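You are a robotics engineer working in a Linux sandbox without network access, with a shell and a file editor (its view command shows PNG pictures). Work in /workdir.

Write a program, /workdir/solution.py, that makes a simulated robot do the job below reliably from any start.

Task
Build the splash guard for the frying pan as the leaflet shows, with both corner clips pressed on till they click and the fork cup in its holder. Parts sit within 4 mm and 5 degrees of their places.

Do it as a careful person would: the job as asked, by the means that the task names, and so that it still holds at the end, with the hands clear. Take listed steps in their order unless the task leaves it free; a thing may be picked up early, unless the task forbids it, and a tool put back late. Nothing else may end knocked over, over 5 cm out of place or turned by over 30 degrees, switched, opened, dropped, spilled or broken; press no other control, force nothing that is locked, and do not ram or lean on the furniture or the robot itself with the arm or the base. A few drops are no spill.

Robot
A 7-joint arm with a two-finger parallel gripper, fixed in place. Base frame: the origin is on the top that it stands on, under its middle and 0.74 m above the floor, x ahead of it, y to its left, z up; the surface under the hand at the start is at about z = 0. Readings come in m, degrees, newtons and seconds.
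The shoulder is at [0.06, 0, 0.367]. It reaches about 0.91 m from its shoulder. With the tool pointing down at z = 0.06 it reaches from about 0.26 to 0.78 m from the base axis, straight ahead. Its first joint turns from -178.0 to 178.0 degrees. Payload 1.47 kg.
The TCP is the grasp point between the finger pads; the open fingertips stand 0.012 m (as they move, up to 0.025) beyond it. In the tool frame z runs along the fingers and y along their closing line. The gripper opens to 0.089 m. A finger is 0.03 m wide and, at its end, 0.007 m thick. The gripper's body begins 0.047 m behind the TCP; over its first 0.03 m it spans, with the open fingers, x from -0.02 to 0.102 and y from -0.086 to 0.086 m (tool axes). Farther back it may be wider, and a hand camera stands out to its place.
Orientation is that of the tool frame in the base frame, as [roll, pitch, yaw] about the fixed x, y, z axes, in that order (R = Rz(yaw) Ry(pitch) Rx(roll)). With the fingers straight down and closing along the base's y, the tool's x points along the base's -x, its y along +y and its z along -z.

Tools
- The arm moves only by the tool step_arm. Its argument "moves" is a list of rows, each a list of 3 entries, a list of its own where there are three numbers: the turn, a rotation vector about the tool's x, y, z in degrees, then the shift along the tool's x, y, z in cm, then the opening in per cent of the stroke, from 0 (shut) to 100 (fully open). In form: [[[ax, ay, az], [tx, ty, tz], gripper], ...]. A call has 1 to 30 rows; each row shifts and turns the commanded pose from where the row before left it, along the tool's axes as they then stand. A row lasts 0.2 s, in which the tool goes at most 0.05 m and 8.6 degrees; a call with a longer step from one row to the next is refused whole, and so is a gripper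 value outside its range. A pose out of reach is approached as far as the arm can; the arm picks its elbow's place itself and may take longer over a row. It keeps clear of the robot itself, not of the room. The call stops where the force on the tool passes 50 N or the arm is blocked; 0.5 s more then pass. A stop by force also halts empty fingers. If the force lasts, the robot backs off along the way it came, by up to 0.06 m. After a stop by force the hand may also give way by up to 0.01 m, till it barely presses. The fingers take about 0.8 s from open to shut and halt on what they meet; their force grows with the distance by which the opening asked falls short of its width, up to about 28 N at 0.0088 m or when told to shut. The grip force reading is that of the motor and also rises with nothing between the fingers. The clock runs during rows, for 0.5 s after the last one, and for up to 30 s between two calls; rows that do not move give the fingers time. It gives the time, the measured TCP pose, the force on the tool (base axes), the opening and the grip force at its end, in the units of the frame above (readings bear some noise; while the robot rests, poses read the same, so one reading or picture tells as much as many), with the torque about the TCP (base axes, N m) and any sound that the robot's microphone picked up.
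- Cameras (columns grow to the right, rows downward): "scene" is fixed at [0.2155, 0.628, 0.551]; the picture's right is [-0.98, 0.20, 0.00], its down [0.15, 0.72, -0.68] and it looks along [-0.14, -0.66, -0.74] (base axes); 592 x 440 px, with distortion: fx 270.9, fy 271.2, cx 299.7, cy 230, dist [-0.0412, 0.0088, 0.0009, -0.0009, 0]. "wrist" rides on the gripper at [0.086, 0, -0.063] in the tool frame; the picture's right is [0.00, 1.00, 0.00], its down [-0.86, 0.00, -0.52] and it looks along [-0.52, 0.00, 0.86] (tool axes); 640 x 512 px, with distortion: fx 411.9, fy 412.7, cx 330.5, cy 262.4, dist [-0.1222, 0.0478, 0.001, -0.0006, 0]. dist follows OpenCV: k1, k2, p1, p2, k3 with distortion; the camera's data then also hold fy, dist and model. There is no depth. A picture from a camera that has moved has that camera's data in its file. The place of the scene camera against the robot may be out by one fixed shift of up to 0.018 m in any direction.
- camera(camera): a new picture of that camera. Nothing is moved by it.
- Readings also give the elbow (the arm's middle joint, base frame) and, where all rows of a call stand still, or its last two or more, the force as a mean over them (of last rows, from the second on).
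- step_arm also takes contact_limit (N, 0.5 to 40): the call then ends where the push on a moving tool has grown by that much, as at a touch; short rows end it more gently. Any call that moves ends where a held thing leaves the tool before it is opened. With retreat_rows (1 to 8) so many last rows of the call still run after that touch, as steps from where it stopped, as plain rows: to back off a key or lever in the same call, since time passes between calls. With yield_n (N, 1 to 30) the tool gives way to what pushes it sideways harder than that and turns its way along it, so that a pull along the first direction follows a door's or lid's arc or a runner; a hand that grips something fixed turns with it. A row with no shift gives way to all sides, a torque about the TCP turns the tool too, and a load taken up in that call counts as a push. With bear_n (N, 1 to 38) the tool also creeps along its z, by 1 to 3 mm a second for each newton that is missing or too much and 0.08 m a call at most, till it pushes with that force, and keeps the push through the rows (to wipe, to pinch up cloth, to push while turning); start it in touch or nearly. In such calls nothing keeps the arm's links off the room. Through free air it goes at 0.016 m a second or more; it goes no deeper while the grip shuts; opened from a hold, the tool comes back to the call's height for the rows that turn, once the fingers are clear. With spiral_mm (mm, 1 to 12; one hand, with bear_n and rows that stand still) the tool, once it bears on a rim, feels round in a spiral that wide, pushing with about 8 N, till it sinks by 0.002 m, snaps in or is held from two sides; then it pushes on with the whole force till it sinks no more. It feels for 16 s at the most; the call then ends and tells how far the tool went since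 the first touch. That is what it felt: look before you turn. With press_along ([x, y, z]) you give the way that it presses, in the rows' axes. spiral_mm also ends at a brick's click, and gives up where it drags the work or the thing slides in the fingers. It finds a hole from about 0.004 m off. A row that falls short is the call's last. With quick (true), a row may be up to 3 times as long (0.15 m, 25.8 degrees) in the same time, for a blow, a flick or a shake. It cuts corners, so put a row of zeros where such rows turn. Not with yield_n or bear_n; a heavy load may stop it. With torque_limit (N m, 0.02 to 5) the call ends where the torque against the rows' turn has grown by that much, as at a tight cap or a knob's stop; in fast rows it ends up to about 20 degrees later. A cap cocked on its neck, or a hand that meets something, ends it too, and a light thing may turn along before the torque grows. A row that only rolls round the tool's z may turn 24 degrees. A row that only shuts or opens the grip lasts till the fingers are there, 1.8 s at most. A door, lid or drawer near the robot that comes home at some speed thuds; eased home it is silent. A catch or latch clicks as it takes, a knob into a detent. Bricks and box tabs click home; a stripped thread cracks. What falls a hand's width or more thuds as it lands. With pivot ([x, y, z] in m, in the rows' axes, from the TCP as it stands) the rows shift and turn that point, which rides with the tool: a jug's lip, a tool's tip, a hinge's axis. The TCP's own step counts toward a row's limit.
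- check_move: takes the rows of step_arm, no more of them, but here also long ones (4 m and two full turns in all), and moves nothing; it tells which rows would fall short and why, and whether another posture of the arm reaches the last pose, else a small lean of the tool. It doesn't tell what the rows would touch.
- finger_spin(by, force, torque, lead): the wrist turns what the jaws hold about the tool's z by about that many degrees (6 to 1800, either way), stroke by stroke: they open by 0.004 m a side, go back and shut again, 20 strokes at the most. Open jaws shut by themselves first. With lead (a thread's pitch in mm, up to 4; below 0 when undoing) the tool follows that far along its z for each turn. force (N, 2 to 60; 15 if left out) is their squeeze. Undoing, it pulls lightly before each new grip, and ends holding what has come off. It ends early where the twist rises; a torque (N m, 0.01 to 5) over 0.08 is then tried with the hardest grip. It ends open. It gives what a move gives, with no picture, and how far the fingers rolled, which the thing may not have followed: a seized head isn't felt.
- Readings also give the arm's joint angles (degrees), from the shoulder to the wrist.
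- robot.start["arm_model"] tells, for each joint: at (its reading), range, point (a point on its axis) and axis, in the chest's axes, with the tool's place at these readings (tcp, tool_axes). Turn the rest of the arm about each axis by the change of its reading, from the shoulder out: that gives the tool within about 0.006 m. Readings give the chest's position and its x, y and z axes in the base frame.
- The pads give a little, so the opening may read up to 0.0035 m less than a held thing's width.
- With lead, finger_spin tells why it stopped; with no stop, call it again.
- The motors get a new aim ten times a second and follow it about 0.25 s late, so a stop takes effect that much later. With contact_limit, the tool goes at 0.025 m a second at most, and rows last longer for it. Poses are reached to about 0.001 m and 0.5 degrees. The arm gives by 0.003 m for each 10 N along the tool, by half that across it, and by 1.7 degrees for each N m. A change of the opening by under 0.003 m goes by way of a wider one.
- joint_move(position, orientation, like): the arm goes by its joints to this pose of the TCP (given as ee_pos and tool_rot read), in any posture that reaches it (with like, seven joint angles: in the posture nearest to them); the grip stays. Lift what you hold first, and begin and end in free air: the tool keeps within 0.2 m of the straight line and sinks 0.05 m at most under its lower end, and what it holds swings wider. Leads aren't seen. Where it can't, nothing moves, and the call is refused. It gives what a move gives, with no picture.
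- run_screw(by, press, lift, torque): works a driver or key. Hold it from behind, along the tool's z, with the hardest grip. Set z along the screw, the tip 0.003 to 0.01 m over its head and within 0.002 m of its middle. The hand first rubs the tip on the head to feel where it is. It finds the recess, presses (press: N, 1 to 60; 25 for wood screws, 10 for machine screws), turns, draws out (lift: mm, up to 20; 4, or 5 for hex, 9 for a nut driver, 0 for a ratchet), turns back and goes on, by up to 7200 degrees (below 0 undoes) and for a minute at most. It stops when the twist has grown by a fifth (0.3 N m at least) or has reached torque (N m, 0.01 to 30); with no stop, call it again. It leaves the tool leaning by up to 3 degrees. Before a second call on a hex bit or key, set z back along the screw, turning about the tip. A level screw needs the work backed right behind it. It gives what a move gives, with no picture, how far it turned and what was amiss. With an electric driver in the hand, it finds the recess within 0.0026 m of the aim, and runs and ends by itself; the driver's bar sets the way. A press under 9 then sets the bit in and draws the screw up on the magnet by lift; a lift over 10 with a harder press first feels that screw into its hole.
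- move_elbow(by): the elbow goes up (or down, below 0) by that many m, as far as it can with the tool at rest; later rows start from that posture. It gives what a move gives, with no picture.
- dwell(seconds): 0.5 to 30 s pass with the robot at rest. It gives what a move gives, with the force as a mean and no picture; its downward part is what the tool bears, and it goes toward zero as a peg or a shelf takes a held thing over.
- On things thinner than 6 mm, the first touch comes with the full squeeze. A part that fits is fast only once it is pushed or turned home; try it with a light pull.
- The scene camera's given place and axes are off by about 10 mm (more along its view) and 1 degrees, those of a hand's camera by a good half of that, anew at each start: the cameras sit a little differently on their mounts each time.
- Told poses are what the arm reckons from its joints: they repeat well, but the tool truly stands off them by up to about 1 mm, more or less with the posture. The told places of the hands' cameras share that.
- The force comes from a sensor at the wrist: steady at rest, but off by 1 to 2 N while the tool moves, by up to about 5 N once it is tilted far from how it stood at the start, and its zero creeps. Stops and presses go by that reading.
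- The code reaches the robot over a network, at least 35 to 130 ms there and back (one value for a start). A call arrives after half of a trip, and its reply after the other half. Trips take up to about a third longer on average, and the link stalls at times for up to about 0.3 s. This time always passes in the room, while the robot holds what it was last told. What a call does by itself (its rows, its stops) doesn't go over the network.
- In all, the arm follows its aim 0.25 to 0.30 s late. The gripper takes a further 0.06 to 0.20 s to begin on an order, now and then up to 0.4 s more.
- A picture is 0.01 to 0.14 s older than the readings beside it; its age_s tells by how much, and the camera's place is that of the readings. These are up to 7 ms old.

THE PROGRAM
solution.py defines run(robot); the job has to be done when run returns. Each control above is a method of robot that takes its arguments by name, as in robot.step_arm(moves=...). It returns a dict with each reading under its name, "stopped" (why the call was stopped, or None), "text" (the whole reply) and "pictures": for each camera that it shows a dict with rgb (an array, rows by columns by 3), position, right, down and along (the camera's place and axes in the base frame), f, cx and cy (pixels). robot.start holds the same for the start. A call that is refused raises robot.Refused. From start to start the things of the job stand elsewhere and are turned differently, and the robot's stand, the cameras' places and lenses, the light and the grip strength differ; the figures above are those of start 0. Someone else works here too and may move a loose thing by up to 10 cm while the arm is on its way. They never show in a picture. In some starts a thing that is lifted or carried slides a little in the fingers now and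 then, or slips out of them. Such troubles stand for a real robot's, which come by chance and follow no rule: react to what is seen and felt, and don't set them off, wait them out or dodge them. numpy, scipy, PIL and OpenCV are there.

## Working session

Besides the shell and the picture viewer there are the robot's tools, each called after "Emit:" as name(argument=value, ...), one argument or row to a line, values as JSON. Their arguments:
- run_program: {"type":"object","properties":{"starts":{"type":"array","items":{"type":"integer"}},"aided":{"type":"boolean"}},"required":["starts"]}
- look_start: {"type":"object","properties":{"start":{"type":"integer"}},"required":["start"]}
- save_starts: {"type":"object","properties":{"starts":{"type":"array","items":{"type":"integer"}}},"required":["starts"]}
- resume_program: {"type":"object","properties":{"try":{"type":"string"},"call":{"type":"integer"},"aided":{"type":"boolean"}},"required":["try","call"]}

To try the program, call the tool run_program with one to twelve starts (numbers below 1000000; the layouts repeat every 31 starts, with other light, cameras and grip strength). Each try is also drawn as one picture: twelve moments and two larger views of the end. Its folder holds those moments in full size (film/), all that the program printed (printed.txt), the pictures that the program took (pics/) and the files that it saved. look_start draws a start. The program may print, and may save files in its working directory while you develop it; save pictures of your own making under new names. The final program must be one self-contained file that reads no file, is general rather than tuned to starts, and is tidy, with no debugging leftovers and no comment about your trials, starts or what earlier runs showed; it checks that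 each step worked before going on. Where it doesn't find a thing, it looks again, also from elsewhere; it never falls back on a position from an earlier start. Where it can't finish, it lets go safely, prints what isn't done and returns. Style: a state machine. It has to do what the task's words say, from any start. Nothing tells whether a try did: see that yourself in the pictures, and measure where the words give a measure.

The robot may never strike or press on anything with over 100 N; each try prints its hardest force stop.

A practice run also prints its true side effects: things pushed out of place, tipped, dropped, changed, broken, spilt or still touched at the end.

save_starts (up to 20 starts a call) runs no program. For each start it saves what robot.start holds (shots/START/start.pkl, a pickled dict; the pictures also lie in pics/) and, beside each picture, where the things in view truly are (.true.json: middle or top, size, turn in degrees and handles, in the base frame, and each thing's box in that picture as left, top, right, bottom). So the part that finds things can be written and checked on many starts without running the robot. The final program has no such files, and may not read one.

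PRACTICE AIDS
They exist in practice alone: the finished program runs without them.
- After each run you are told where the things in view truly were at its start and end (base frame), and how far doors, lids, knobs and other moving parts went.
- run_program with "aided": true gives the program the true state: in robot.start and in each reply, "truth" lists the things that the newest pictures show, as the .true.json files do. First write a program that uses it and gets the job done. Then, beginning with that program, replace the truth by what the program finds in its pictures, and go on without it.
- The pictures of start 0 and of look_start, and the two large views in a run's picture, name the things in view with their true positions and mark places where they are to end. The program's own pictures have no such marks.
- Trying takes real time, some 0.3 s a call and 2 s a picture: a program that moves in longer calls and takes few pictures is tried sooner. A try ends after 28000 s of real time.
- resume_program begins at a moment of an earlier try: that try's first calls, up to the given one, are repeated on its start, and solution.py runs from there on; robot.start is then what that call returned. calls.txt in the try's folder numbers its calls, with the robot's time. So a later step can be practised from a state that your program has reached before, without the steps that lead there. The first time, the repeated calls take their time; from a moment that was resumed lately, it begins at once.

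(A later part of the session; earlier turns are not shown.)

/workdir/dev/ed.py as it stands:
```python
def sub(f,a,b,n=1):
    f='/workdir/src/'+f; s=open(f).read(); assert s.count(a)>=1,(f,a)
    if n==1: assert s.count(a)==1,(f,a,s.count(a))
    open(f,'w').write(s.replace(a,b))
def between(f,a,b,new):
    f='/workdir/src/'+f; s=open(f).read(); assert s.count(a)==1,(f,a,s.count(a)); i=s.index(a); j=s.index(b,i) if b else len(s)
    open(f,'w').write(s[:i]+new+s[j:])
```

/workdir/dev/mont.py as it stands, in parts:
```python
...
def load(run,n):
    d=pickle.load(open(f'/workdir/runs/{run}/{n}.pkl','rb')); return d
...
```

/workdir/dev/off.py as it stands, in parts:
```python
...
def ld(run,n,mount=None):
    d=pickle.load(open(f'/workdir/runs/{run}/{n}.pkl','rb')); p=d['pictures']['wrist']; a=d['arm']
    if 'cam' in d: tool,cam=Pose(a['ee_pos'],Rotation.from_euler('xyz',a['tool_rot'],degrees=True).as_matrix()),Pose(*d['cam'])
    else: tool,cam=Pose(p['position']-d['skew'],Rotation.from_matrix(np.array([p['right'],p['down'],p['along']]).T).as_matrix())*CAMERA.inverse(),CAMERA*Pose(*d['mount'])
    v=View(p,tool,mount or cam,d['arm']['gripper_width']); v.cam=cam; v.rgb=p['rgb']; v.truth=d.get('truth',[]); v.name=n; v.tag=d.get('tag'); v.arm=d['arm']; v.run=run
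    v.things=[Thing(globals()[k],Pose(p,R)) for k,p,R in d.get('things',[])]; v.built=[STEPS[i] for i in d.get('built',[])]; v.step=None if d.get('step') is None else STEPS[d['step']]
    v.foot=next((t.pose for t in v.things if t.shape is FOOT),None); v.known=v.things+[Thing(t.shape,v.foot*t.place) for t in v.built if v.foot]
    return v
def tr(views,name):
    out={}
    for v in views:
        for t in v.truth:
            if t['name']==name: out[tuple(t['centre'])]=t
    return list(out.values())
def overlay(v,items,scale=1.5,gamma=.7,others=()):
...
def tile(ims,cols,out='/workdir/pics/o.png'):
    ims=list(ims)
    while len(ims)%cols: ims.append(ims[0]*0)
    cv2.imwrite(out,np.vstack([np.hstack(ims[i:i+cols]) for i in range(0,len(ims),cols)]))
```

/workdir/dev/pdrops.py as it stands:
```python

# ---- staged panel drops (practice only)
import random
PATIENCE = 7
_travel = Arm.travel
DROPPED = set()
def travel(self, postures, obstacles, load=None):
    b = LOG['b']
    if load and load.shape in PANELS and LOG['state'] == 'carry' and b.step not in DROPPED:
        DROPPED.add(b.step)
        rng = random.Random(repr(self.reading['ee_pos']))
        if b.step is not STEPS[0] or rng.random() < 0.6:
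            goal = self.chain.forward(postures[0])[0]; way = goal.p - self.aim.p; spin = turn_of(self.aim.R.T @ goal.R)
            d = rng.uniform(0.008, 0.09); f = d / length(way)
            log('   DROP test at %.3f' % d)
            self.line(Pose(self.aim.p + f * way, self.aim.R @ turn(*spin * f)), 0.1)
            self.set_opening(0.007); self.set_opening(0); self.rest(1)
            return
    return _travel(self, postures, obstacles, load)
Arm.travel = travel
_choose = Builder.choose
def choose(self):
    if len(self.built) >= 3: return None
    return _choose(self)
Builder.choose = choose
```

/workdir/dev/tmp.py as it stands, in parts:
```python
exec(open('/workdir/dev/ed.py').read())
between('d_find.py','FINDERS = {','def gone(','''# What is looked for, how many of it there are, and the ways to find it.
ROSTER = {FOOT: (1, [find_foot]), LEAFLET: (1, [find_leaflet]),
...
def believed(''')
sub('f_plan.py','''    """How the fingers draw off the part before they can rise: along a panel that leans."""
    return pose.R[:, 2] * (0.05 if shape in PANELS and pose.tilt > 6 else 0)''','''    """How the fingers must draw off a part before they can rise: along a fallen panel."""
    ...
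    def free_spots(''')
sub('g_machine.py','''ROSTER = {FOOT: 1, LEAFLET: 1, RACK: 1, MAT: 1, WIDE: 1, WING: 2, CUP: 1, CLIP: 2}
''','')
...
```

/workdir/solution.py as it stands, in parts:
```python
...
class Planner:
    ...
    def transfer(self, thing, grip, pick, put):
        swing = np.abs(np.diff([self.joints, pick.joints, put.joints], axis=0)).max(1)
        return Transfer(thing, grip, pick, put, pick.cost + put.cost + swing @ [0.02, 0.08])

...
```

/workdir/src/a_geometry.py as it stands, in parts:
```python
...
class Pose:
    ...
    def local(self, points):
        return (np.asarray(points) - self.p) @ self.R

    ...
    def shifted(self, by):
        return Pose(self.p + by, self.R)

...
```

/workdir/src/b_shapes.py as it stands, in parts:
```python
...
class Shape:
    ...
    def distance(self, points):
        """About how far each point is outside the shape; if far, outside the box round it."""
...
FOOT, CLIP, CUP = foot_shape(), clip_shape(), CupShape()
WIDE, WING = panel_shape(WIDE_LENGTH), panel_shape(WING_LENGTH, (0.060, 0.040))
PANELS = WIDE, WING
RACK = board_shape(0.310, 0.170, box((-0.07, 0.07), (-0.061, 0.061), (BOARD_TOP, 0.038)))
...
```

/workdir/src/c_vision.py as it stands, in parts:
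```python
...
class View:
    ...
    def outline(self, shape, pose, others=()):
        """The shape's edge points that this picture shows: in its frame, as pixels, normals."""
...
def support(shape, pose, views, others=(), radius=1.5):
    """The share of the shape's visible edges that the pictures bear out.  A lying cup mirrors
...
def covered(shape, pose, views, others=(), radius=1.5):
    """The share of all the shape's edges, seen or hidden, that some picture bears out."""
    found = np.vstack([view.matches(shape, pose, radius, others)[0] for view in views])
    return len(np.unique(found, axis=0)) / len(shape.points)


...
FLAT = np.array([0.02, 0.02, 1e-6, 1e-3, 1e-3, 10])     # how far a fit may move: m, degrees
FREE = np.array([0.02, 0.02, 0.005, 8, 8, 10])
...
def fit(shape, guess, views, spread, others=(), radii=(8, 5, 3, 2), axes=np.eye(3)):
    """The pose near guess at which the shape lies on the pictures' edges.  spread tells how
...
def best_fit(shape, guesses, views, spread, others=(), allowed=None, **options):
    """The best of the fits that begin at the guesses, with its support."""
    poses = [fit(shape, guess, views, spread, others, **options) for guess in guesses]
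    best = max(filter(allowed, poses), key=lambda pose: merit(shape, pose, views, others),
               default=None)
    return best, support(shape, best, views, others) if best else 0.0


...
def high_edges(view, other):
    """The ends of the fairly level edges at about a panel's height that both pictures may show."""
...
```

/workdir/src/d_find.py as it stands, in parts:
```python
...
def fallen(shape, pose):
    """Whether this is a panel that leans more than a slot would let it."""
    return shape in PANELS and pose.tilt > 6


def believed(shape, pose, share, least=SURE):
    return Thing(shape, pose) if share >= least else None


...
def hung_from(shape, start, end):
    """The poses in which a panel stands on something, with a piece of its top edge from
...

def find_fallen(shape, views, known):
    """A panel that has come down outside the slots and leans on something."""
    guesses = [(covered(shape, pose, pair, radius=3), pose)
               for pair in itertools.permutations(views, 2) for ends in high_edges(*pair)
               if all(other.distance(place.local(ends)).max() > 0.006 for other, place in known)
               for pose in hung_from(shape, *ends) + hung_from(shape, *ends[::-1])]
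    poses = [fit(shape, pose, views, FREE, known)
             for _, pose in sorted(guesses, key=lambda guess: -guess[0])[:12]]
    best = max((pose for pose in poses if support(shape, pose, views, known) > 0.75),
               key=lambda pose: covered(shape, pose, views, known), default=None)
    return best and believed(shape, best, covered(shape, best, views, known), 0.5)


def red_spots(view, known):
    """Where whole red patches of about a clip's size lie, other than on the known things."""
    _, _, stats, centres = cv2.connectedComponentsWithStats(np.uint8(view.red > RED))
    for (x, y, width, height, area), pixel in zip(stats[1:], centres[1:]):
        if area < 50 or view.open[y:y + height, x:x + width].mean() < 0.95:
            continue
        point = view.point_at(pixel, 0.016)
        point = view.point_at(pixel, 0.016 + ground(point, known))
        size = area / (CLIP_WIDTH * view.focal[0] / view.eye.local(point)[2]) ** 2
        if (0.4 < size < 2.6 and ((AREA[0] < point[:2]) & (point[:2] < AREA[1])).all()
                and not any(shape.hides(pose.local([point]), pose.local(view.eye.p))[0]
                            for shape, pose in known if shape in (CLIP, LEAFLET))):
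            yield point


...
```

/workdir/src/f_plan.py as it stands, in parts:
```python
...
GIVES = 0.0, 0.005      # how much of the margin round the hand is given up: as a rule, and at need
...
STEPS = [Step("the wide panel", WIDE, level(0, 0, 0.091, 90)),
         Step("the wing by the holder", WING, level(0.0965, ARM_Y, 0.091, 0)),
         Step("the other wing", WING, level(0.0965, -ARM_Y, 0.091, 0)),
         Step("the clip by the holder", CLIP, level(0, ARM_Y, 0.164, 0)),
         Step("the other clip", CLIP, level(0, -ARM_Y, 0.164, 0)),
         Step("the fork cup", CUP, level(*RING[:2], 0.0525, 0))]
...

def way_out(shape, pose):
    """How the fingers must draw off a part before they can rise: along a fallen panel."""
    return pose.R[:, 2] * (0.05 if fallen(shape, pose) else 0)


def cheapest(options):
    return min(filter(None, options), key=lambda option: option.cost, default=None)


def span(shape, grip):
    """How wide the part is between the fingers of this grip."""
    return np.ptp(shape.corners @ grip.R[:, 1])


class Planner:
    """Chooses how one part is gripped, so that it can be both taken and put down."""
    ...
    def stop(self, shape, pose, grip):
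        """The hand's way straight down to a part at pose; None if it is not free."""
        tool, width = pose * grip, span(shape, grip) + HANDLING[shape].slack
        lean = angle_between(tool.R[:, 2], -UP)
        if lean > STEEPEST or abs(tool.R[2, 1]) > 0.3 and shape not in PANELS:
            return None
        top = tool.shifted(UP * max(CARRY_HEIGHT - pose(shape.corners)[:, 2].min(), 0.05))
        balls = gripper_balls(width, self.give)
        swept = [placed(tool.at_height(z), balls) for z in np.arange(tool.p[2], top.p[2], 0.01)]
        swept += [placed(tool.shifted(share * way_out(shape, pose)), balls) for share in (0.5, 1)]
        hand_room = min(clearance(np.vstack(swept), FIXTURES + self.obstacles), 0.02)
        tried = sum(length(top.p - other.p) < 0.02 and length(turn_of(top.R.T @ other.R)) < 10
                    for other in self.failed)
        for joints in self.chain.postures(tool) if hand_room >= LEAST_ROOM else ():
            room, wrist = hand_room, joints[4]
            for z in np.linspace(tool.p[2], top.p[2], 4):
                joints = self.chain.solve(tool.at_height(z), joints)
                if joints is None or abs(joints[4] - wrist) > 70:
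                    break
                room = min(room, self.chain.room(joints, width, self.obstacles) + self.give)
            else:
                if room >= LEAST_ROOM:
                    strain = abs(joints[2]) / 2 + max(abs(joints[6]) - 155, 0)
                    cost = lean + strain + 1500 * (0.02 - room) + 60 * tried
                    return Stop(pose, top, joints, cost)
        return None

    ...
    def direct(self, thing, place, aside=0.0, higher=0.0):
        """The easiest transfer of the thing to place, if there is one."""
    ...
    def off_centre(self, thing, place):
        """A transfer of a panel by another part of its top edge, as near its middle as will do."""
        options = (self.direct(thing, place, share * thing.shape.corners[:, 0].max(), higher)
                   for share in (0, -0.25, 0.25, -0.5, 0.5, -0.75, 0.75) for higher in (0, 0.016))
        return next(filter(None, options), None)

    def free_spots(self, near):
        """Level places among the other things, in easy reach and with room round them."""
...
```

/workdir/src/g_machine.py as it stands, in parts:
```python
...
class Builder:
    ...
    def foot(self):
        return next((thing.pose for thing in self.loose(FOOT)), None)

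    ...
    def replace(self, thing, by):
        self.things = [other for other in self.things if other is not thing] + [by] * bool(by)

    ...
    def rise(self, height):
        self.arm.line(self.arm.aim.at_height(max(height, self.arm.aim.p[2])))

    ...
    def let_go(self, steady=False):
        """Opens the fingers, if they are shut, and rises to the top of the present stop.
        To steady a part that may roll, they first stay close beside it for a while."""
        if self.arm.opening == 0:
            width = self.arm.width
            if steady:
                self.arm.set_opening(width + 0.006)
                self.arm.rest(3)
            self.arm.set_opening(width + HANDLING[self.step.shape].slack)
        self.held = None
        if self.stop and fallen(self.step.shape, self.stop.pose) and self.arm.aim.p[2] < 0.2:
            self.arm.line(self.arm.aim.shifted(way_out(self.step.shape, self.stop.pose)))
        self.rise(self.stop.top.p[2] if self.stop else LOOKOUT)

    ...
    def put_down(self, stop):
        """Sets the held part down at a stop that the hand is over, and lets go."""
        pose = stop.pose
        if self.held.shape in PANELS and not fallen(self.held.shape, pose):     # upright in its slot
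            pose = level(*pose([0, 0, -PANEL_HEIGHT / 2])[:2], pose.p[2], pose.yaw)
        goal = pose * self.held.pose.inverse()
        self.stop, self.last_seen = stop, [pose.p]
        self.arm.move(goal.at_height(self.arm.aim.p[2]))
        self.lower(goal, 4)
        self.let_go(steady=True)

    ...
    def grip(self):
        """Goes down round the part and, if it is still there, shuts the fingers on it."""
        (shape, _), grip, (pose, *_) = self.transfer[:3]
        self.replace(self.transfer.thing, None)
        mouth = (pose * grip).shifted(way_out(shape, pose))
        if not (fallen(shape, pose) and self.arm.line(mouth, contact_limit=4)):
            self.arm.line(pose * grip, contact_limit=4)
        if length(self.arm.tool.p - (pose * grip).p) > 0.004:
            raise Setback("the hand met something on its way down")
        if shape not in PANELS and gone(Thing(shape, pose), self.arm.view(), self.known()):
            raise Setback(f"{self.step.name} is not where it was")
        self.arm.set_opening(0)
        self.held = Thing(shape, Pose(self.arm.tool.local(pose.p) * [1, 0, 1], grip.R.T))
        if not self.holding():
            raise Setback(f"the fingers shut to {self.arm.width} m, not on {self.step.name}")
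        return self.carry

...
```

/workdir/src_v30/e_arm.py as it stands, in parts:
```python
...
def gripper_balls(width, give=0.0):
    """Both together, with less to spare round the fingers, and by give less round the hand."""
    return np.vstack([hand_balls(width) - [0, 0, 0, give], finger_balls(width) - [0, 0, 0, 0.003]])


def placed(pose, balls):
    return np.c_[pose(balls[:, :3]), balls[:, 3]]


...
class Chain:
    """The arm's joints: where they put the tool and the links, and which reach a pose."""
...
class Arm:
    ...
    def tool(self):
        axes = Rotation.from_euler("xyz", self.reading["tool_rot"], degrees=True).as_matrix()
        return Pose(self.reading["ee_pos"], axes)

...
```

```bash
cd /workdir && cat > /tmp/e.py <<'E'
exec(open('/workdir/dev/ed.py').read())
between('d_find.py','def find_fallen(','def red_spots(','''def find_fallen(shape, views, known):
    """A panel that has come down on the rack outside the slots and leans on something."""
    def on_rack(points):
        return any(RACK.distance(place.local(points * [1, 1, 0])).max() < 0.08
                   for other, place in known if other is RACK)

    def apart(points):
        return all(np.median(other.distance(place.local(points))) > 0.005 for other, place in known)

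    guesses = [(covered(shape, pose, pair, radius=3), pose)
               for pair in itertools.permutations(views, 2)
               for ends in high_edges(*pair) if on_rack(ends)
               for pose in hung_from(shape, *ends) + hung_from(shape, *ends[::-1])
               if apart(pose(shape.points))]
    poses = [fit(shape, pose, views, FREE, known)
             for _, pose in sorted(guesses, key=lambda guess: -guess[0])[:12]]
    best = max((pose for pose in poses
                if apart(pose(shape.points)) and support(shape, pose, views, known) > 0.8),
               key=lambda pose: covered(shape, pose, views, known), default=None)
    return best and believed(shape, best, covered(shape, best, views, known), 0.5)


''')
sub('f_plan.py','''        swept += [placed(tool.shifted(share * way_out(shape, pose)), balls) for share in (0.5, 1)]
''','''        if fallen(shape, pose):
            swept += [placed(tool.shifted(share * way_out(pose)), balls) for share in (0.5, 1)]
            swept.append(placed(tool, gripper_balls(span(shape, grip), self.give)))
''')
between('f_plan.py','def way_out(','def cheapest(','''def way_out(panel):
    """How the fingers must draw off a fallen panel before they can rise."""
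    return 0.05 * panel.R[:, 2]


''')
sub('f_plan.py','''                   for share in (0, -0.25, 0.25, -0.5, 0.5, -0.75, 0.75) for higher in (0, 0.016))''','''                   for share in sorted(np.linspace(-0.9, 0.9, 11), key=abs) for higher in (0, 0.016))''')
sub('g_machine.py','way_out(self.step.shape, self.stop.pose)','way_out(self.stop.pose)')
sub('g_machine.py','way_out(shape, pose)','way_out(pose)')
E
python3 /tmp/e.py && cat > dev/t24.py <<'E'
exec(open('/workdir/dev/off.py').read())
class A: pass
st=pickle.load(open('/workdir/shots/287/start.pkl','rb'))
for run,shape,a,step in (('031_start291',WIDE,12,0),('031_start297',WIDE,12,0),('029_start288',WING,38,2),('029_start289',WIDE,22,0)):
    vs=[ld(run,'v%02d'%i) for i in range(a,a+4)]
    K=ld(run,'v%02d'%(a if step else 12)).known
    t0=time.time(); t=find_fallen(shape,vs,K)
    print(run,t and (t.pose.p*1000,t.pose.tilt),time.time()-t0,[((k.pose.p*1000).round()) for k in K if k.shape in PANELS])
    if not t: continue
    arm=A(); arm.chain=Chain(st); arm.joints=np.array([40,-10,0,120,0,60,40.])
    for give in GIVES:
        t0=time.time(); tr_=Planner(arm,K,[],give).off_centre(t,vs[0].foot*STEPS[step].place)
        print('  ',give,tr_ and (tr_.cost,tr_.grip.p*1000),time.time()-t0)
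E
OMP_NUM_THREADS=1 timeout 500 python3 dev/t24.py
```

```text
031_start291 (array([330.83, -43.52,  85.99]), np.float64(12.353884538802749)) 25.898507833480835 [array([325., -29.,  84.]), array([323.,  25.,  84.])]
   0.0 (np.float64(119.09851178405906), array([78.3,  0. , 71.2])) 0.22979187965393066
   0.005 (np.float64(119.09851178405906), array([78.3,  0. , 71.2])) 0.23064398765563965
031_start297 (array([ 381.66, -157.71,   80.29]), np.float64(17.703335616069495)) 31.112593412399292 [array([368., -81.,  83.]), array([ 364., -136.,   83.])]
   0.0 (np.float64(136.34424616139458), array([78.4 ,  0.  , 71.17])) 0.16199970245361328
   0.005 (np.float64(136.34424616139458), array([78.4 ,  0.  , 71.17])) 0.16512084007263184
029_start288 (array([295.17,  94.41,  73.26]), np.float64(21.294216680345137)) 6.884219646453857 [array([245., 259.,  91.]), array([347., 390.,  91.])]
   0.0 (np.float64(24.030395892691963), array([-0. ,  0. , 55.2])) 0.049495697021484375
   0.005 (np.float64(23.50303094428574), array([-0. ,  0. , 55.2])) 0.062165260314941406
029_start289 (array([328.12, -23.22,  97.33]), np.float64(29.118607422824997)) 12.409868478775024 [array([317.,   8.,  84.]), array([322.,  63.,  84.])]
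   0.0 (np.float64(54.7956390809097), array([78.3,  0. , 71.2])) 0.16520309448242188
   0.005 (np.float64(54.7956390809097), array([78.3,  0. , 71.2])) 0.1688530445098877
```

```bash
cd /workdir && cat > /tmp/e.py <<'E'
exec(open('/workdir/dev/ed.py').read())
between('d_find.py','def find_fallen(','def red_spots(','''def find_fallen(shape, views, known):
    """A panel that has come down on the rack outside the slots and leans on something."""
    def on_rack(points):
        return any(RACK.distance(place.local(points * [1, 1, 0])).max() < 0.08
                   for other, place in known if other is RACK)

    def apart(points):
        return all(np.median(other.distance(place.local(points))) > 0.005 for other, place in known)

    guesses = [(covered(shape, pose, pair, radius=3), pose)
               for pair in itertools.permutations(views, 2)
               for ends in high_edges(*pair) if on_rack(ends) and apart(ends)
               for pose in hung_from(shape, *ends) + hung_from(shape, *ends[::-1])]
    poses = [fit(shape, pose, views, FREE, known)
             for _, pose in sorted(guesses, key=lambda guess: -guess[0])[:12]]
    best = max((pose for pose in poses
                if apart(pose(shape.points)) and support(shape, pose, views, known) > 0.8),
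               key=lambda pose: covered(shape, pose, views, known), default=None)
    return best and believed(shape, best, covered(shape, best, views, known), 0.5)


''')
between('f_plan.py','    def off_centre(','    def free_spots(','''    def off_centre(self, thing, place):
        """The easiest transfer of a panel by any part of its top edge, the middle preferred."""
        half = thing.shape.corners[:, 0].max()
        options = ((self.direct(thing, place, share * half, higher), 20 * abs(share) + 500 * higher)
                   for share in np.linspace(-0.9, 0.9, 11) for higher in (0, 0.016))
        return cheapest(way._replace(cost=way.cost + extra) for way, extra in options if way)

''')
E
python3 /tmp/e.py && OMP_NUM_THREADS=1 timeout 500 python3 dev/t24.py
```

```text
031_start291 (array([330.83, -43.52,  85.99]), np.float64(12.353884538802749)) 14.610394477844238 [array([325., -29.,  84.]), array([323.,  25.,  84.])]
   0.0 (np.float64(36.53327542195123), array([-130.5,    0. ,   55.2])) 1.536261796951294
   0.005 (np.float64(36.53327542195123), array([-130.5,    0. ,   55.2])) 1.5563786029815674
031_start297 (array([ 381.66, -157.71,   80.29]), np.float64(17.703335616069495)) 17.150225162506104 [array([368., -81.,  83.]), array([ 364., -136.,   83.])]
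   0.0 (np.float64(42.25418071219478), array([-130.5,    0. ,   55.2])) 0.9053027629852295
   0.005 (np.float64(42.25418071219478), array([-130.5,    0. ,   55.2])) 0.9384703636169434
029_start288 (array([295.17,  94.41,  73.26]), np.float64(21.294216680345137)) 5.16562294960022 [array([245., 259.,  91.]), array([347., 390.,  91.])]
   0.0 (np.float64(24.030395892691967), array([-0. ,  0. , 55.2])) 1.0759799480438232
   0.005 (np.float64(23.503030944285744), array([-0. ,  0. , 55.2])) 1.0173242092132568
029_start289 (array([328.12, -23.22,  97.33]), np.float64(29.118607422824997)) 7.1443259716033936 [array([317.,   8.,  84.]), array([322.,  63.,  84.])]
   0.0 (np.float64(49.64541795994941), array([-104.4,    0. ,   55.2])) 1.5207736492156982
   0.005 (np.float64(49.64541795994941), array([-104.4,    0. ,   55.2])) 1.4666728973388672
```

```bash
cd /workdir && cat > /tmp/e.py <<'E'
exec(open('/workdir/dev/ed.py').read())
sub('g_machine.py','''        self.replace(self.transfer.thing, None)
        mouth''','''        self.replace(self.transfer.thing, None)
        self.clicked.discard(self.step)
        mouth''')
E
python3 /tmp/e.py && ./mk.sh && cat dev/pdrops.py >> solution.py && python3 -c "import solution" && rm -rf __pycache__; awk 'length>100{print FILENAME": "FNR}' src/*.py
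```

```text
1862 solution.py
src/g_machine.py: 174
```

Emit:
run_program(
  starts=[291,297],
  aided=true,
)

```text
start 291: the program ran to its end; ended at 320 s after 172 calls; force stops 0; side effects: sg wing was dropped, not set down; sg wing was dropped, not set down; picture: runs/032_start291/film.png
truly, at the start (base frame, m): splash guard foot middle [0.308, 0.264, 0.033], turned 89.0 degrees; wide guard panel middle [0.325, -0.084, 0.083], turned 1.0 degrees; guard wing middle [0.324, -0.029, 0.083], turned -179.0 degrees; guard wing middle [0.323, 0.026, 0.083], turned -179.0 degrees; fork cup middle [0.233, 0.766, 0.043], turned -85.0 degrees; corner clip middle [0.464, 0.282, 0.012], turned -175.0 degrees; corner clip middle [0.477, 0.469, 0.012], turned -173.0 degrees; slotted panel board middle [0.324, -0.032, 0.019], turned 91.0 degrees
truly, at the end (base frame, m): splash guard foot middle [0.308, 0.264, 0.033], turned 89.0 degrees; wide guard panel middle [0.215, 0.239, 0.091], turned 89.0 degrees; guard wing middle [0.321, 0.045, 0.05], turned -179.0 degrees; guard wing middle [0.316, 0.371, 0.091], turned 179.0 degrees; fork cup middle [0.233, 0.766, 0.043], turned -85.0 degrees; corner clip middle [0.464, 0.282, 0.012], turned -175.0 degrees; corner clip middle [0.477, 0.469, 0.012], turned -173.0 degrees; slotted panel board middle [0.324, -0.032, 0.019], turned 91.0 degrees
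carry: the wing by the holder has slipped out of the fingers
carry: the other wing has slipped out of the fingers
search: the foot is not where it was
plan: there is no grip that brings the other wing to its place
plan: there is no grip that brings the other wing to its place
Not done: the other wing, the clip by the holder, the other clip, the fork cup

start 297: the program ran to its end; ended at 312 s after 160 calls; force stops 0; side effects: sg wing was dropped, not set down; sg wing was dropped, not set down; picture: runs/032_start297/film.png
truly, at the start (base frame, m): splash guard foot middle [0.392, 0.17, 0.033], turned 93.0 degrees; wide guard panel middle [0.361, -0.191, 0.083], turned -3.0 degrees; guard wing middle [0.364, -0.136, 0.083], turned 177.0 degrees; guard wing middle [0.367, -0.081, 0.083], turned 177.0 degrees; fork cup middle [0.29, 0.602, 0.043], turned 130.0 degrees; corner clip middle [0.501, 0.535, 0.012], turned 99.0 degrees; corner clip middle [0.373, 0.614, 0.012], turned 125.0 degrees; slotted panel board middle [0.364, -0.139, 0.019], turned 87.0 degrees
truly, at the end (base frame, m): splash guard foot middle [0.392, 0.17, 0.033], turned 93.0 degrees; wide guard panel middle [0.302, 0.138, 0.091], turned 93.0 degrees; guard wing middle [0.407, 0.008, 0.091], turned -177.0 degrees; guard wing middle [0.391, 0.277, 0.091], turned -177.0 degrees; fork cup middle [0.29, 0.602, 0.043], turned 130.0 degrees; corner clip middle [0.501, 0.535, 0.012], turned 99.0 degrees; corner clip middle [0.373, 0.614, 0.012], turned 125.0 degrees; slotted panel board middle [0.364, -0.139, 0.019], turned 87.0 degrees
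carry: the wing by the holder has slipped out of the fingers
carry: the other wing has slipped out of the fingers
Not done: the clip by the holder, the other clip, the fork cup
```

```bash
cd /workdir && sed -n 8,90p runs/032_start291/log.txt | grep -v "^   \(foot\|face\|over\)" | cut -c1-170; echo; grep -n "FALLEN\|DROP\|from\|lower" runs/032_start297/log.txt | cut -c1-170
```

```text
  67.1 grip     v10 the wide panel
   width 0.0029 held [-0.251 -0.    -0.462]
  74.7 carry    v10 the wide panel
   edge 0.99 v11 under tcp [56]
  82.6 seat     v12 the wide panel
   lower gap 1.2 xy [-0.073  0.148] F [-0.5, -0.3, 1.1]  stopped in row 9: the force on the tool chang
  98.1 check    v13 the wide panel
   at_place the wide panel True [0.868 0.673 0.344] [-0.2 -0.  -0.1] 0.97 true-est[0.1 -0.1 -0.3] tilt 0/0
 101.8 examine  v14 the wing by the holder
 105.5 plan     v15 the wing by the holder
   from [0.323 0.028 0.084] tilt 3 to [0.315 0.371 0.091] lean 3 0 cost 13 grip [ 0.   0.  55.2] 
 105.5 approach v15 the wing by the holder
 114.5 grip     v16 the wing by the holder
   width 0.0029 held [ 0.534 -0.    -0.109]
 122.1 carry    v16 the wing by the holder
   edge 0.97 v17 under tcp [57]
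   DROP test at 0.064
   !! Mishap the wing by the holder has slipped out of the fingers [0.3217, 0.0946, 0.3506] 0.0
 133.8 recover  v18 the wing by the holder
 136.0 search   v18 the wing by the holder
   at_place the wing by the holder none
   find FALLEN guard wing ('guard wing', array([0.355, 0.085, 0.061]), 47, 0.85, 'true-est[0.2 0.8 0.2] tilt 47/46')
 156.6 examine  v22 the wing by the holder
 156.6 plan     v22 the wing by the holder
   from [0.355 0.085 0.061] tilt 47 to [0.315 0.371 0.091] lean 47 0 cost 57 grip [ 0.   0.  55.2] 
 156.6 approach v22 the wing by the holder
 169.1 grip     v23 the wing by the holder
   width 0.0029 held [-0.355  0.    -0.77 ]
 178.6 carry    v23 the wing by the holder
 183.0 seat     v23 the wing by the holder
   lower gap -0.6 xy [0.27  0.079] F [-0.2, 0.4, 0.3]  stopped in row 4: the force on the tool chang
 199.6 check    v24 the wing by the holder
   at_place the wing by the holder True [ 0.517 -0.398 -0.128] [ 0.1 -0.   0. ] 0.99 true-est[0.5 0.5 0.1] tilt 0/0
 203.3 examine  v25 the other wing
 206.8 plan     v26 the other wing
   from [ 0.324 -0.029  0.084] tilt 4 to [0.309 0.101 0.091] lean 4 0 cost 8 grip [ 0.   0.  55.2] 
 206.8 approach v26 the other wing
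 216.2 grip     v27 the other wing
   width 0.0029 held [ 0.399 -0.    -0.166]
 223.8 carry    v27 the other wing
   edge 0.96 v28 under tcp [56]
   DROP test at 0.020
   !! Mishap the other wing has slipped out of the fingers [0.3216, -0.0053, 0.3496] 0.0
 235.0 recover  v29 the other wing
 237.4 search   v29 the other wing
   !! Setback the foot is not where it was [0.3169, 0.1751, 0.3797] 0.0883
 246.7 recover  v31 the other wing
 246.7 search   v31 the other wing
   at_place the other wing none
   find FALLEN guard wing ('guard wing', array([0.321, 0.046, 0.051]), 69, 0.97, 'true-est[-0.2 -1.1 -1.1] tilt 69/70')
   find splash guard foot ('splash guard foot', array([0.217, 0.238, 0.   ]), 0, 0.63, 'true-est[-1.2 -0.2 -1.0] tilt 0/0')
 295.5 examine  v37 the other wing
 295.5 plan     v37 the other wing
   !! DeadEnd there is no grip that brings the other wing to its place [0.1749, 0.4091, 0.3193] 0.0883
 295.5 recover  v37 the other wing
 295.5 search   v37 the other wing
   at_place the other wing none
 318.7 examine  v41 the other wing
 318.7 plan     v41 the other wing
   !! DeadEnd there is no grip that brings the other wing to its place [0.3621, 0.0462, 0.3319] 0.0883
 318.7 give_up  v41 the other wing

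6:   from [ 0.361 -0.192  0.083] tilt 2 to [0.301 0.137 0.091] lean 2 0 cost 16 grip [ 0.   0.  55.2] 
14:   lower gap -0.3 xy [0.819 0.411] F [-0.2, -0.3, 1.0]  stopped in row 10: the force on the tool chan
21:   from [ 0.367 -0.08   0.083] tilt 2 to [0.39  0.277 0.091] lean 2 0 cost 13 grip [ 0.   0.  55.2] 
28:   DROP test at 0.043
34:   find FALLEN guard wing ('guard wing', array([ 0.376, -0.026,  0.075]), 11, 0.92, 'true-est[1.5 0.1 -1.3] tilt 11/12')
37:   from [ 0.376 -0.026  0.075] tilt 11 to [0.39  0.277 0.091] lean 11 0 cost 16 grip [ 0.   0.  55.2] 
45:   lower gap 1.3 xy [-0.013  0.883] F [-1.2, -0.1, 0.8]  stopped in row 4: the force on the tool chang
51:   from [ 0.364 -0.135  0.083] tilt 2 to [0.405 0.007 0.091] lean 2 0 cost 5 grip [ 0.   0.  55.2] 
58:   DROP test at 0.044
64:   find FALLEN guard wing ('guard wing', array([ 0.398, -0.072,  0.055]), 53, 0.85, 'true-est[0.8 -0.5 -1.3] tilt 53/54')
67:   from [ 0.398 -0.072  0.055] tilt 53 to [0.405 0.008 0.091] lean 53 0 cost 61 grip [ 0.   0.  55.2] 
75:   lower gap 1.6 xy [-0.036  0.083] F [-0.7, -0.5, 0.2]  stopped in row 3: the force on the tool chang
```

```bash
cd /workdir && cat > /tmp/t.py <<'E'
exec(open('/workdir/dev/off.py').read())
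run='032_start291'
vs=[ld(run,'v%02d'%i) for i in (29,30)]
K=vs[0].known; foot=[t for t in K if t.shape is FOOT][0]; others=[t for t in K if t is not foot]
print([ (support(FOOT,foot.pose,[v],others),len(v.outline(FOOT,foot.pose,others)[0]),v.faint) for v in vs])
p,s=best_fit(FOOT,[foot.pose],vs,FLAT/8,others); print((p.p-foot.pose.p)*1000,p.yaw-foot.pose.yaw,s)
print(foot.pose([.0925,.0277,.033]),tr(vs,'splash guard foot'))
tile([overlay(v,[foot],1.2,others=others) for v in vs],2)
E
python3 /tmp/t.py; grep -n "foot \[" runs/032_start291/log.txt | cut -c1-150
```

```text
[(np.float64(0.4477987421383648), 795, 0.014910101890563965), (np.float64(0.5071315372424723), 631, 0.012959688901901245)]
[-0.35 -0.51 -0.  ] 0.008561728135246804 0.47862648913805184
[0.31 0.26 0.03] [{'name': 'splash guard foot', 'centre': [0.308, 0.264, 0.033], 'size': [0.361, 0.212, 0.066], 'yaw': 89.0, 'tilt': 0, 'foot_top_z': [0.0, 0.066]}]
32:   foot [-0.286 -0.316] 0.08 true-est[-0.3 0.3 0.0] tilt 0/0
44:   foot [0.253 0.185] -0.09 true-est[-0.6 0.3 0.0] tilt 0/0 | held [-0.4  0.  -0.8] [0. 0. 0.] true-est[0.5 -0.5 0.2] tilt 0/0
73:   foot [-1.149  0.135] -0.45 true-est[-0.3 0.4 -1.0] tilt 0/0
```

View /workdir/pics/o.png

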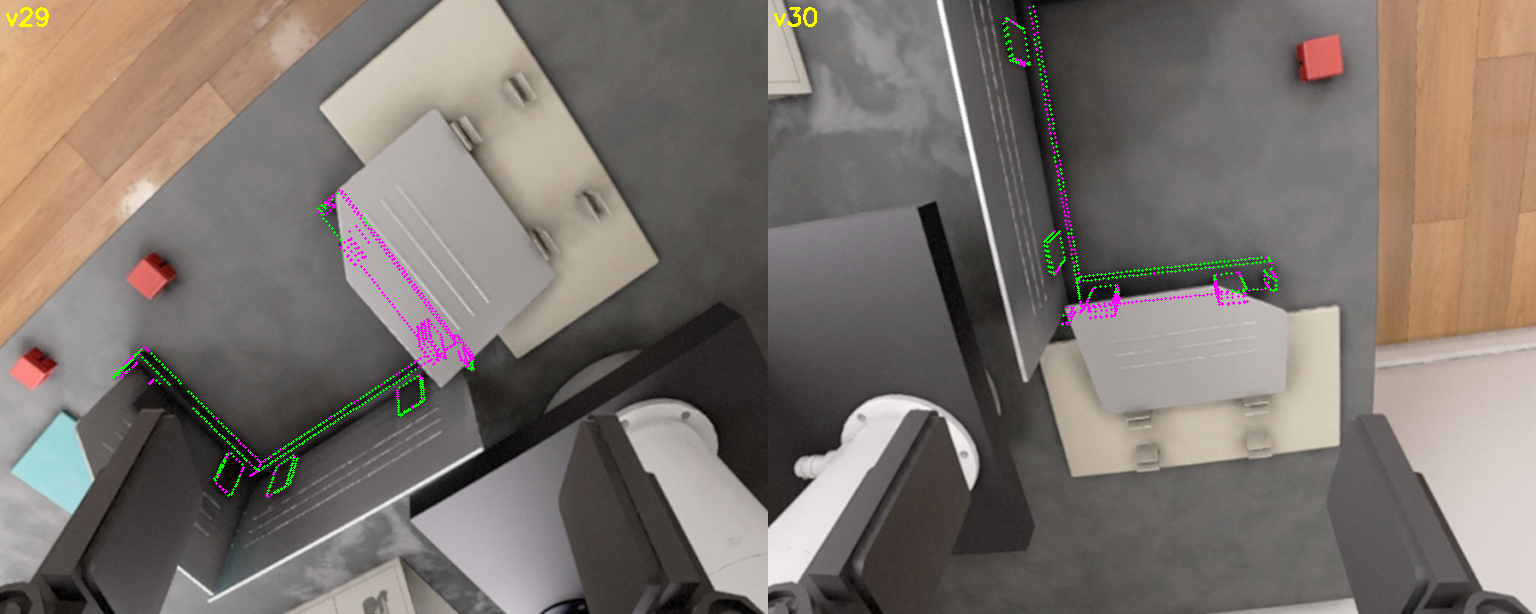

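```bash
cd /workdir && cat > /tmp/e.py <<'E'
exec(open('/workdir/dev/ed.py').read())
sub('g_machine.py',"not fallen(self.held.shape, pose):     # upright in its slot","not fallen(self.held.shape, pose):    # upright in a slot")
E
python3 /tmp/e.py; sed -e 's/if b.step is not STEPS\[0\] or rng.random() < 0.6:/if True:/' -e 's/uniform(0.008, 0.09)/uniform(0.008, 0.05)/' -e 's/len(self.built) >= 3/len(self.built) >= 1/' dev/pdrops.py > dev/pdrops_w.py; ./mk.sh && cat dev/pdrops_w.py >> solution.py && python3 -c "import solution" && rm -rf __pycache__; awk 'length>100{print FILENAME": "FNR}' src/*.py
```

```text
1862 solution.py
```

Emit:
run_program(
  starts=[291,297,298,299,300,301],
  aided=true,
)

```text
start 291: the program ran to its end; ended at 362 s after 152 calls; force stops 0; side effects: none; picture: runs/033_start291/film.png
truly, at the start (base frame, m): splash guard foot middle [0.308, 0.264, 0.033], turned 89.0 degrees; wide guard panel middle [0.325, -0.084, 0.083], turned 1.0 degrees; guard wing middle [0.324, -0.029, 0.083], turned -179.0 degrees; guard wing middle [0.323, 0.026, 0.083], turned -179.0 degrees; fork cup middle [0.233, 0.766, 0.043], turned -85.0 degrees; corner clip middle [0.464, 0.282, 0.012], turned -175.0 degrees; corner clip middle [0.477, 0.469, 0.012], turned -173.0 degrees; slotted panel board middle [0.324, -0.032, 0.019], turned 91.0 degrees
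truly, at the end (base frame, m): splash guard foot middle [0.308, 0.264, 0.033], turned 89.0 degrees; wide guard panel middle [0.216, 0.237, 0.091], turned -91.0 degrees; guard wing middle [0.331, -0.033, 0.083], turned -176.0 degrees; guard wing middle [0.319, 0.017, 0.083], turned -176.0 degrees; fork cup middle [0.233, 0.766, 0.043], turned -85.0 degrees; corner clip middle [0.464, 0.282, 0.012], turned -175.0 degrees; corner clip middle [0.477, 0.469, 0.012], turned -173.0 degrees
carry: the wide panel has slipped out of the fingers
grip: the fingers shut to 0.0072 m, not on the wide panel
approach: the wide panel is not where it was
grip: the fingers shut to 0.0067 m, not on the wide panel
Not done: the wing by the holder, the other wing, the clip by the holder, the other clip, the fork cup

start 297: the program ran to its end; ended at 171 s after 86 calls; force stops 0; side effects: none; picture: runs/033_start297/film.png
truly, at the start (base frame, m): splash guard foot middle [0.392, 0.17, 0.033], turned 93.0 degrees; wide guard panel middle [0.361, -0.191, 0.083], turned -3.0 degrees; guard wing middle [0.364, -0.136, 0.083], turned 177.0 degrees; guard wing middle [0.367, -0.081, 0.083], turned 177.0 degrees; fork cup middle [0.29, 0.602, 0.043], turned 130.0 degrees; corner clip middle [0.501, 0.535, 0.012], turned 99.0 degrees; corner clip middle [0.373, 0.614, 0.012], turned 125.0 degrees; slotted panel board middle [0.364, -0.139, 0.019], turned 87.0 degrees
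truly, at the end (base frame, m): splash guard foot middle [0.392, 0.17, 0.033], turned 93.0 degrees; wide guard panel middle [0.301, 0.137, 0.091], turned 93.0 degrees; guard wing middle [0.364, -0.136, 0.083], turned 177.0 degrees; guard wing middle [0.367, -0.081, 0.083], turned 177.0 degrees; fork cup middle [0.29, 0.602, 0.043], turned 130.0 degrees; corner clip middle [0.501, 0.535, 0.012], turned 99.0 degrees; corner clip middle [0.373, 0.614, 0.012], turned 125.0 degrees
carry: the wide panel has slipped out of the fingers
Not done: the wing by the holder, the other wing, the clip by the holder, the other clip, the fork cup

start 298: the program ran to its end; ended at 359 s after 205 calls; force stops 0; side effects: none; picture: runs/033_start298/film.png
truly, at the start (base frame, m): splash guard foot middle [0.3, 0.228, 0.033], turned 90.0 degrees; wide guard panel middle [0.317, -0.136, 0.083], turned 9.0 degrees; guard wing middle [0.309, -0.081, 0.083], turned -171.0 degrees; guard wing middle [0.3, -0.027, 0.083], turned -171.0 degrees; fork cup middle [0.292, 0.484, 0.051], turned 31.0 degrees; corner clip middle [0.469, 0.197, 0.012], turned -6.0 degrees; corner clip middle [0.357, 0.678, 0.012], turned 83.0 degrees; slotted panel board middle [0.309, -0.084, 0.019], turned 99.0 degrees
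truly, at the end (base frame, m): splash guard foot middle [0.3, 0.228, 0.033], turned 90.0 degrees; wide guard panel middle [0.277, -0.104, 0.082], turned 14.0 degrees; guard wing middle [0.308, -0.079, 0.083], turned -172.0 degrees; guard wing middle [0.3, -0.026, 0.083], turned -172.0 degrees; fork cup middle [0.292, 0.484, 0.051], turned 31.0 degrees; corner clip middle [0.469, 0.197, 0.012], turned -6.0 degrees; corner clip middle [0.357, 0.678, 0.012], turned 83.0 degrees; slotted panel board middle [0.309, -0.083, 0.019], turned 98.0 degrees
carry: the wide panel has slipped out of the fingers
approach: there is no free way for the arm
approach: there is no free way for the arm
approach: there is no free way for the arm
approach: there is no free way for the arm
approach: there is no free way for the arm
approach: there is no free way for the arm
Not done: the wide panel, the wing by the holder, the other wing, the clip by the holder, the other clip, the fork cup

start 299: the program ran to its end; ended at 171 s after 78 calls; force stops 0; side effects: none; picture: runs/033_start299/film.png
truly, at the start (base frame, m): splash guard foot middle [0.35, 0.278, 0.033], turned 90.0 degrees; wide guard panel middle [0.363, -0.075, 0.083], turned -1.0 degrees; guard wing middle [0.364, -0.02, 0.083], turned 179.0 degrees; guard wing middle [0.366, 0.035, 0.083], turned 179.0 degrees; fork cup middle [0.245, 0.56, 0.046], turned 19.0 degrees; corner clip middle [0.499, 0.194, 0.012], turned 5.0 degrees; corner clip middle [0.269, 0.724, 0.012], turned -71.0 degrees; slotted panel board middle [0.364, -0.023, 0.019], turned 89.0 degrees
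truly, at the end (base frame, m): splash guard foot middle [0.35, 0.278, 0.033], turned 90.0 degrees; wide guard panel middle [0.258, 0.252, 0.091], turned 90.0 degrees; guard wing middle [0.364, -0.018, 0.083], turned 179.0 degrees; guard wing middle [0.366, 0.035, 0.083], turned 179.0 degrees; fork cup middle [0.245, 0.56, 0.046], turned 19.0 degrees; corner clip middle [0.499, 0.194, 0.012], turned 5.0 degrees; corner clip middle [0.269, 0.724, 0.012], turned -71.0 degrees; splash guard leaflet middle [0.002, 0.515, 0.133], turned 79.0 degrees
carry: the wide panel has slipped out of the fingers
Not done: the wing by the holder, the other wing, the clip by the holder, the other clip, the fork cup

start 300: the program ran to its end; ended at 381 s after 196 calls; force stops 0; side effects: none; picture: runs/033_start300/film.png
truly, at the start (base frame, m): splash guard foot middle [0.352, 0.298, 0.033], turned -17.0 degrees; wide guard panel middle [0.323, -0.013, 0.083], turned 0.0 degrees; guard wing middle [0.323, 0.042, 0.083], turned -180.0 degrees; guard wing middle [0.323, 0.097, 0.083], turned -180.0 degrees; fork cup middle [0.453, 0.592, 0.043], turned -133.0 degrees; corner clip middle [0.328, 0.502, 0.012], turned 90.0 degrees; corner clip middle [0.44, 0.711, 0.012], turned 176.0 degrees; splash guard leaflet middle [-0.032, 0.575, 0.133], turned 95.0 degrees
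truly, at the end (base frame, m): splash guard foot middle [0.352, 0.298, 0.033], turned -17.0 degrees; wide guard panel middle [0.316, -0.059, 0.026], turned 0.0 degrees; guard wing middle [0.323, 0.042, 0.083], turned 180.0 degrees; guard wing middle [0.323, 0.098, 0.083], turned 180.0 degrees; fork cup middle [0.453, 0.592, 0.043], turned -133.0 degrees; corner clip middle [0.328, 0.502, 0.012], turned 90.0 degrees; corner clip middle [0.44, 0.711, 0.012], turned 176.0 degrees; slotted panel board middle [0.323, 0.04, 0.019], turned 90.0 degrees
carry: the wide panel has slipped out of the fingers
search: the wide panel is nowhere to be seen
search: the wide panel is nowhere to be seen
Not done: the wide panel, the wing by the holder, the other wing, the clip by the holder, the other clip, the fork cup

start 301: the program ran to its end; ended at 378 s after 180 calls; force stops 0; side effects: none; picture: runs/033_start301/film.png
truly, at the start (base frame, m): splash guard foot middle [0.298, 0.235, 0.033], turned 91.0 degrees; wide guard panel middle [0.319, -0.134, 0.083], turned -7.0 degrees; guard wing middle [0.325, -0.079, 0.083], turned 173.0 degrees; guard wing middle [0.332, -0.025, 0.083], turned 173.0 degrees; fork cup middle [0.458, 0.218, 0.043], turned 46.0 degrees; corner clip middle [0.375, 0.629, 0.012], turned 3.0 degrees; corner clip middle [0.464, 0.482, 0.012], turned 20.0 degrees; teal clip board middle [0.302, 0.51, 0.004], turned 93.0 degrees; splash guard leaflet middle [-0.05, 0.459, 0.133], turned 89.0 degrees
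truly, at the end (base frame, m): splash guard foot middle [0.298, 0.235, 0.033], turned 91.0 degrees; wide guard panel middle [0.207, 0.206, 0.091], turned 92.0 degrees; guard wing middle [0.327, -0.078, 0.083], turned 175.0 degrees; guard wing middle [0.331, -0.024, 0.083], turned 175.0 degrees; fork cup middle [0.458, 0.218, 0.043], turned 46.0 degrees; corner clip middle [0.375, 0.629, 0.012], turned 3.0 degrees; corner clip middle [0.464, 0.482, 0.012], turned 20.0 degrees; splash guard leaflet middle [-0.05, 0.459, 0.133], turned 89.0 degrees
carry: the wide panel has slipped out of the fingers
grip: the fingers shut to 0.0078 m, not on the wide panel
grip: the hand met something on its way down
grip: the hand met something on its way down
grip: the hand met something on its way down
Not done: the wing by the holder, the other wing, the clip by the holder, the other clip, the fork cup
```

```bash
cd /workdir && for s in 291 298 301; do echo "== $s"; grep -n "FALLEN\|DROP\|  from\|lower\|GONE\|!!\|find\|over " runs/033_start$s/log.txt | sed -n 3,24p | sed -e 's/guard panel//g' -e 's/array//' | cut -c1-165; done
```

```text
== 291
13:   DROP test at 0.038
14:   !! Mishap the wide panel has slipped out of the fingers [0.3125, -0.0475, 0.3502] 0.0
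15:  84.9 recover  v12 the wide panel
19:   GONE v14 guard wing [ 0.325 -0.029  0.084] true-est[-0.8 2.1 -1.3] tilt 2/4
20:   find wide  ('guard wing', ([ 0.324, -0.03 ,  0.084]), 2, 0.62, 'true-est[-0.3 2.6 -0.9] tilt 2/4')
21:   find FALLEN wide  ('wide ', ([ 0.292, -0.049,  0.083]), 12, 0.92, 'true-est[0.1 -0.1 -0.7] tilt 12/12')
24:   from [ 0.292 -0.049  0.083] tilt 12 to [0.216 0.238 0.091] lean 12 0 cost 63 grip [-130.5    0.    55.2] 
26:   over v16 [-0.  0. -0.] 0.81 true-est[0.2 -0.2 -0.7] tilt 12/12
28:   !! Setback the fingers shut to 0.0072 m, not on the wide panel [0.4189, -0.0222, 0.137] 0.0072
29: 148.9 recover  v17 the wide panel
33:   GONE v19 guard wing [ 0.324 -0.03   0.084] true-est[-0.3 0.6 -0.9] tilt 2/4
34:   find wide  ('wide ', ([ 0.29 , -0.032,  0.083]), 3, 0.44, 'true-est[1.9 -18.5 -1.4] tilt 3/12')
38:   from [ 0.275 -0.028  0.083] tilt 2 to [0.215 0.238 0.091] lean 2 0 cost 31 grip [ 0.   0.  55.2] 
40:   over v22 NONE true-est[17.1 -21.7 -1.2] tilt 2/12
41:   !! Setback the wide panel is not where it was [0.2747, -0.0262, 0.2682] 0.0179
42: 197.8 recover  v23 the wide panel
46:   find wide  ('guard wing', ([ 0.324, -0.031,  0.083]), 4, 0.66, 'true-est[-0.3 2.1 0.2] tilt 4/4')
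47:   find FALLEN wide  ('wide ', ([ 0.292, -0.05 ,  0.084]), 11, 0.94, 'true-est[-0.1 -0.3 -1.7] tilt 11/12')
50:   from [ 0.292 -0.05   0.084] tilt 11 to [0.215 0.238 0.091] lean 11 0 cost 67 grip [-104.4    0.    71.2] 
52:   over v27 [-0.   0.2 -0. ] 0.79 true-est[-0.1 -0.5 -1.6] tilt 12/12
54:   !! Setback the fingers shut to 0.0067 m, not on the wide panel [0.396, -0.0227, 0.1583] 0.0067
55: 263.4 recover  v28 the wide panel
== 298
13:   DROP test at 0.037
14:   !! Mishap the wide panel has slipped out of the fingers [0.3039, -0.0965, 0.3493] 0.0
15:  81.9 recover  v12 the wide panel
19:   GONE v14 guard wing [ 0.308 -0.081  0.083] true-est[-0.0 1.9 -0.4] tilt 2/4
20:   find wide  ('guard wing', ([ 0.307, -0.08 ,  0.083]), 2, 0.53, 'true-est[0.7 1.0 0.1] tilt 2/4')
21:   find FALLEN wide  ('wide ', ([ 0.276, -0.103,  0.083]), 11, 0.91, 'true-est[1.4 -0.7 -0.6] tilt 11/11')
24:   from [ 0.276 -0.103  0.083] tilt 11 to [0.207 0.2   0.091] lean 19 15 cost 89 grip [-78.248   0.     55.193] 
26:   !! Setback there is no free way for the arm [0.3446, -0.1506, 0.4594] 0.0888
27: 191.6 recover  v24 the wide panel
33:   from [ 0.276 -0.103  0.083] tilt 11 to [0.207 0.2   0.091] lean 32 30 cost 128 grip [-130.4      0.      55.173] 
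35:   !! Setback there is no free way for the arm [0.3247, -0.1683, 0.4739] 0.0888
36: 223.3 recover  v28 the wide panel
42:   from [ 0.276 -0.103  0.083] tilt 11 to [0.207 0.2   0.091] lean 32 30 cost 137 grip [-52.1     0.     71.173] 
44:   !! Setback there is no free way for the arm [0.2894, -0.1138, 0.4002] 0.0888
45: 257.2 recover  v32 the wide panel
51:   from [ 0.276 -0.103  0.083] tilt 11 to [0.207 0.2   0.091] lean 19 15 cost 148 grip [-78.248   0.     55.193] 
53:   !! Setback there is no free way for the arm [0.3383, -0.1492, 0.4876] 0.0884
54: 288.5 recover  v36 the wide panel
60:   from [ 0.276 -0.103  0.083] tilt 11 to [0.207 0.2   0.091] lean 32 30 cost 188 grip [-130.4      0.      55.173] 
62:   !! Setback there is no free way for the arm [0.3245, -0.1673, 0.477] 0.0888
63: 321.8 recover  v40 the wide panel
69:   from [ 0.276 -0.103  0.083] tilt 11 to [0.207 0.2   0.091] lean 32 30 cost 197 grip [-52.1     0.     71.173] 
== 301
13:   DROP test at 0.040
14:   !! Mishap the wide panel has slipped out of the fingers [0.3071, -0.0953, 0.3506] 0.0
15:  81.7 recover  v12 the wide panel
19:   GONE v14 guard wing [ 0.325 -0.08   0.083] true-est[0.2 2.5 0.4] tilt 2/4
20:   find wide  ('wide ', ([ 0.329, -0.083,  0.082]), 4, 0.57, 'true-est[-7.9 -10.0 0.1] tilt 4/12')
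24:   from [ 0.342 -0.085  0.082] tilt 5 to [0.206 0.206 0.091] lean 5 0 cost 23 grip [ 0.   0.  55.2] 
26:   over v17 [-0.1 -1.5  0.1] 0.80 true-est[-21.2 -6.5 -0.1] tilt 5/12
28:   !! Setback the fingers shut to 0.0078 m, not on the wide panel [0.343, -0.0814, 0.1383] 0.0078
29: 141.0 recover  v18 the wide panel
33:   find wide  ('wide ', ([ 0.321, -0.086,  0.084]), 4, 0.92, 'true-est[0.5 -0.1 -1.1] tilt 4/4')
37:   from [ 0.321 -0.086  0.084] tilt 4 to [0.206 0.205 0.091] lean 4 0 cost 15 grip [ 0.   0.  55.2] 
39:   over v23 [-0.1 -0.6  0. ] 0.94 true-est[0.9 0.7 -1.2] tilt 4/4
41:   !! Setback the hand met something on its way down [0.3216, -0.0824, 0.1838] 0.0181
42: 191.4 recover  v24 the wide panel
46:   find wide  ('wide ', ([ 0.322, -0.086,  0.084]), 4, 0.9, 'true-est[-0.1 0.0 -1.0] tilt 4/4')
50:   from [ 0.322 -0.086  0.084] tilt 4 to [0.207 0.206 0.091] lean 4 0 cost 75 grip [ 0.   0.  55.2] 
52:   over v29 [ 0.   0.1 -0. ] 0.94 true-est[-0.0 0.4 -0.9] tilt 4/4
54:   !! Setback the hand met something on its way down [0.3226, -0.0817, 0.1838] 0.0185
55: 238.2 recover  v30 the wide panel
59:   find wide  ('wide ', ([ 0.322, -0.086,  0.084]), 4, 0.91, 'true-est[-0.2 -0.0 -0.9] tilt 4/4')
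63:   from [ 0.322 -0.086  0.084] tilt 4 to [0.207 0.206 0.091] lean 16 15 cost 75 grip [ 0.052  0.    55.193] 
65:   over v35 [ 0.1  0.6 -0. ] 0.96 true-est[0.2 -0.5 -0.8] tilt 4/4
```

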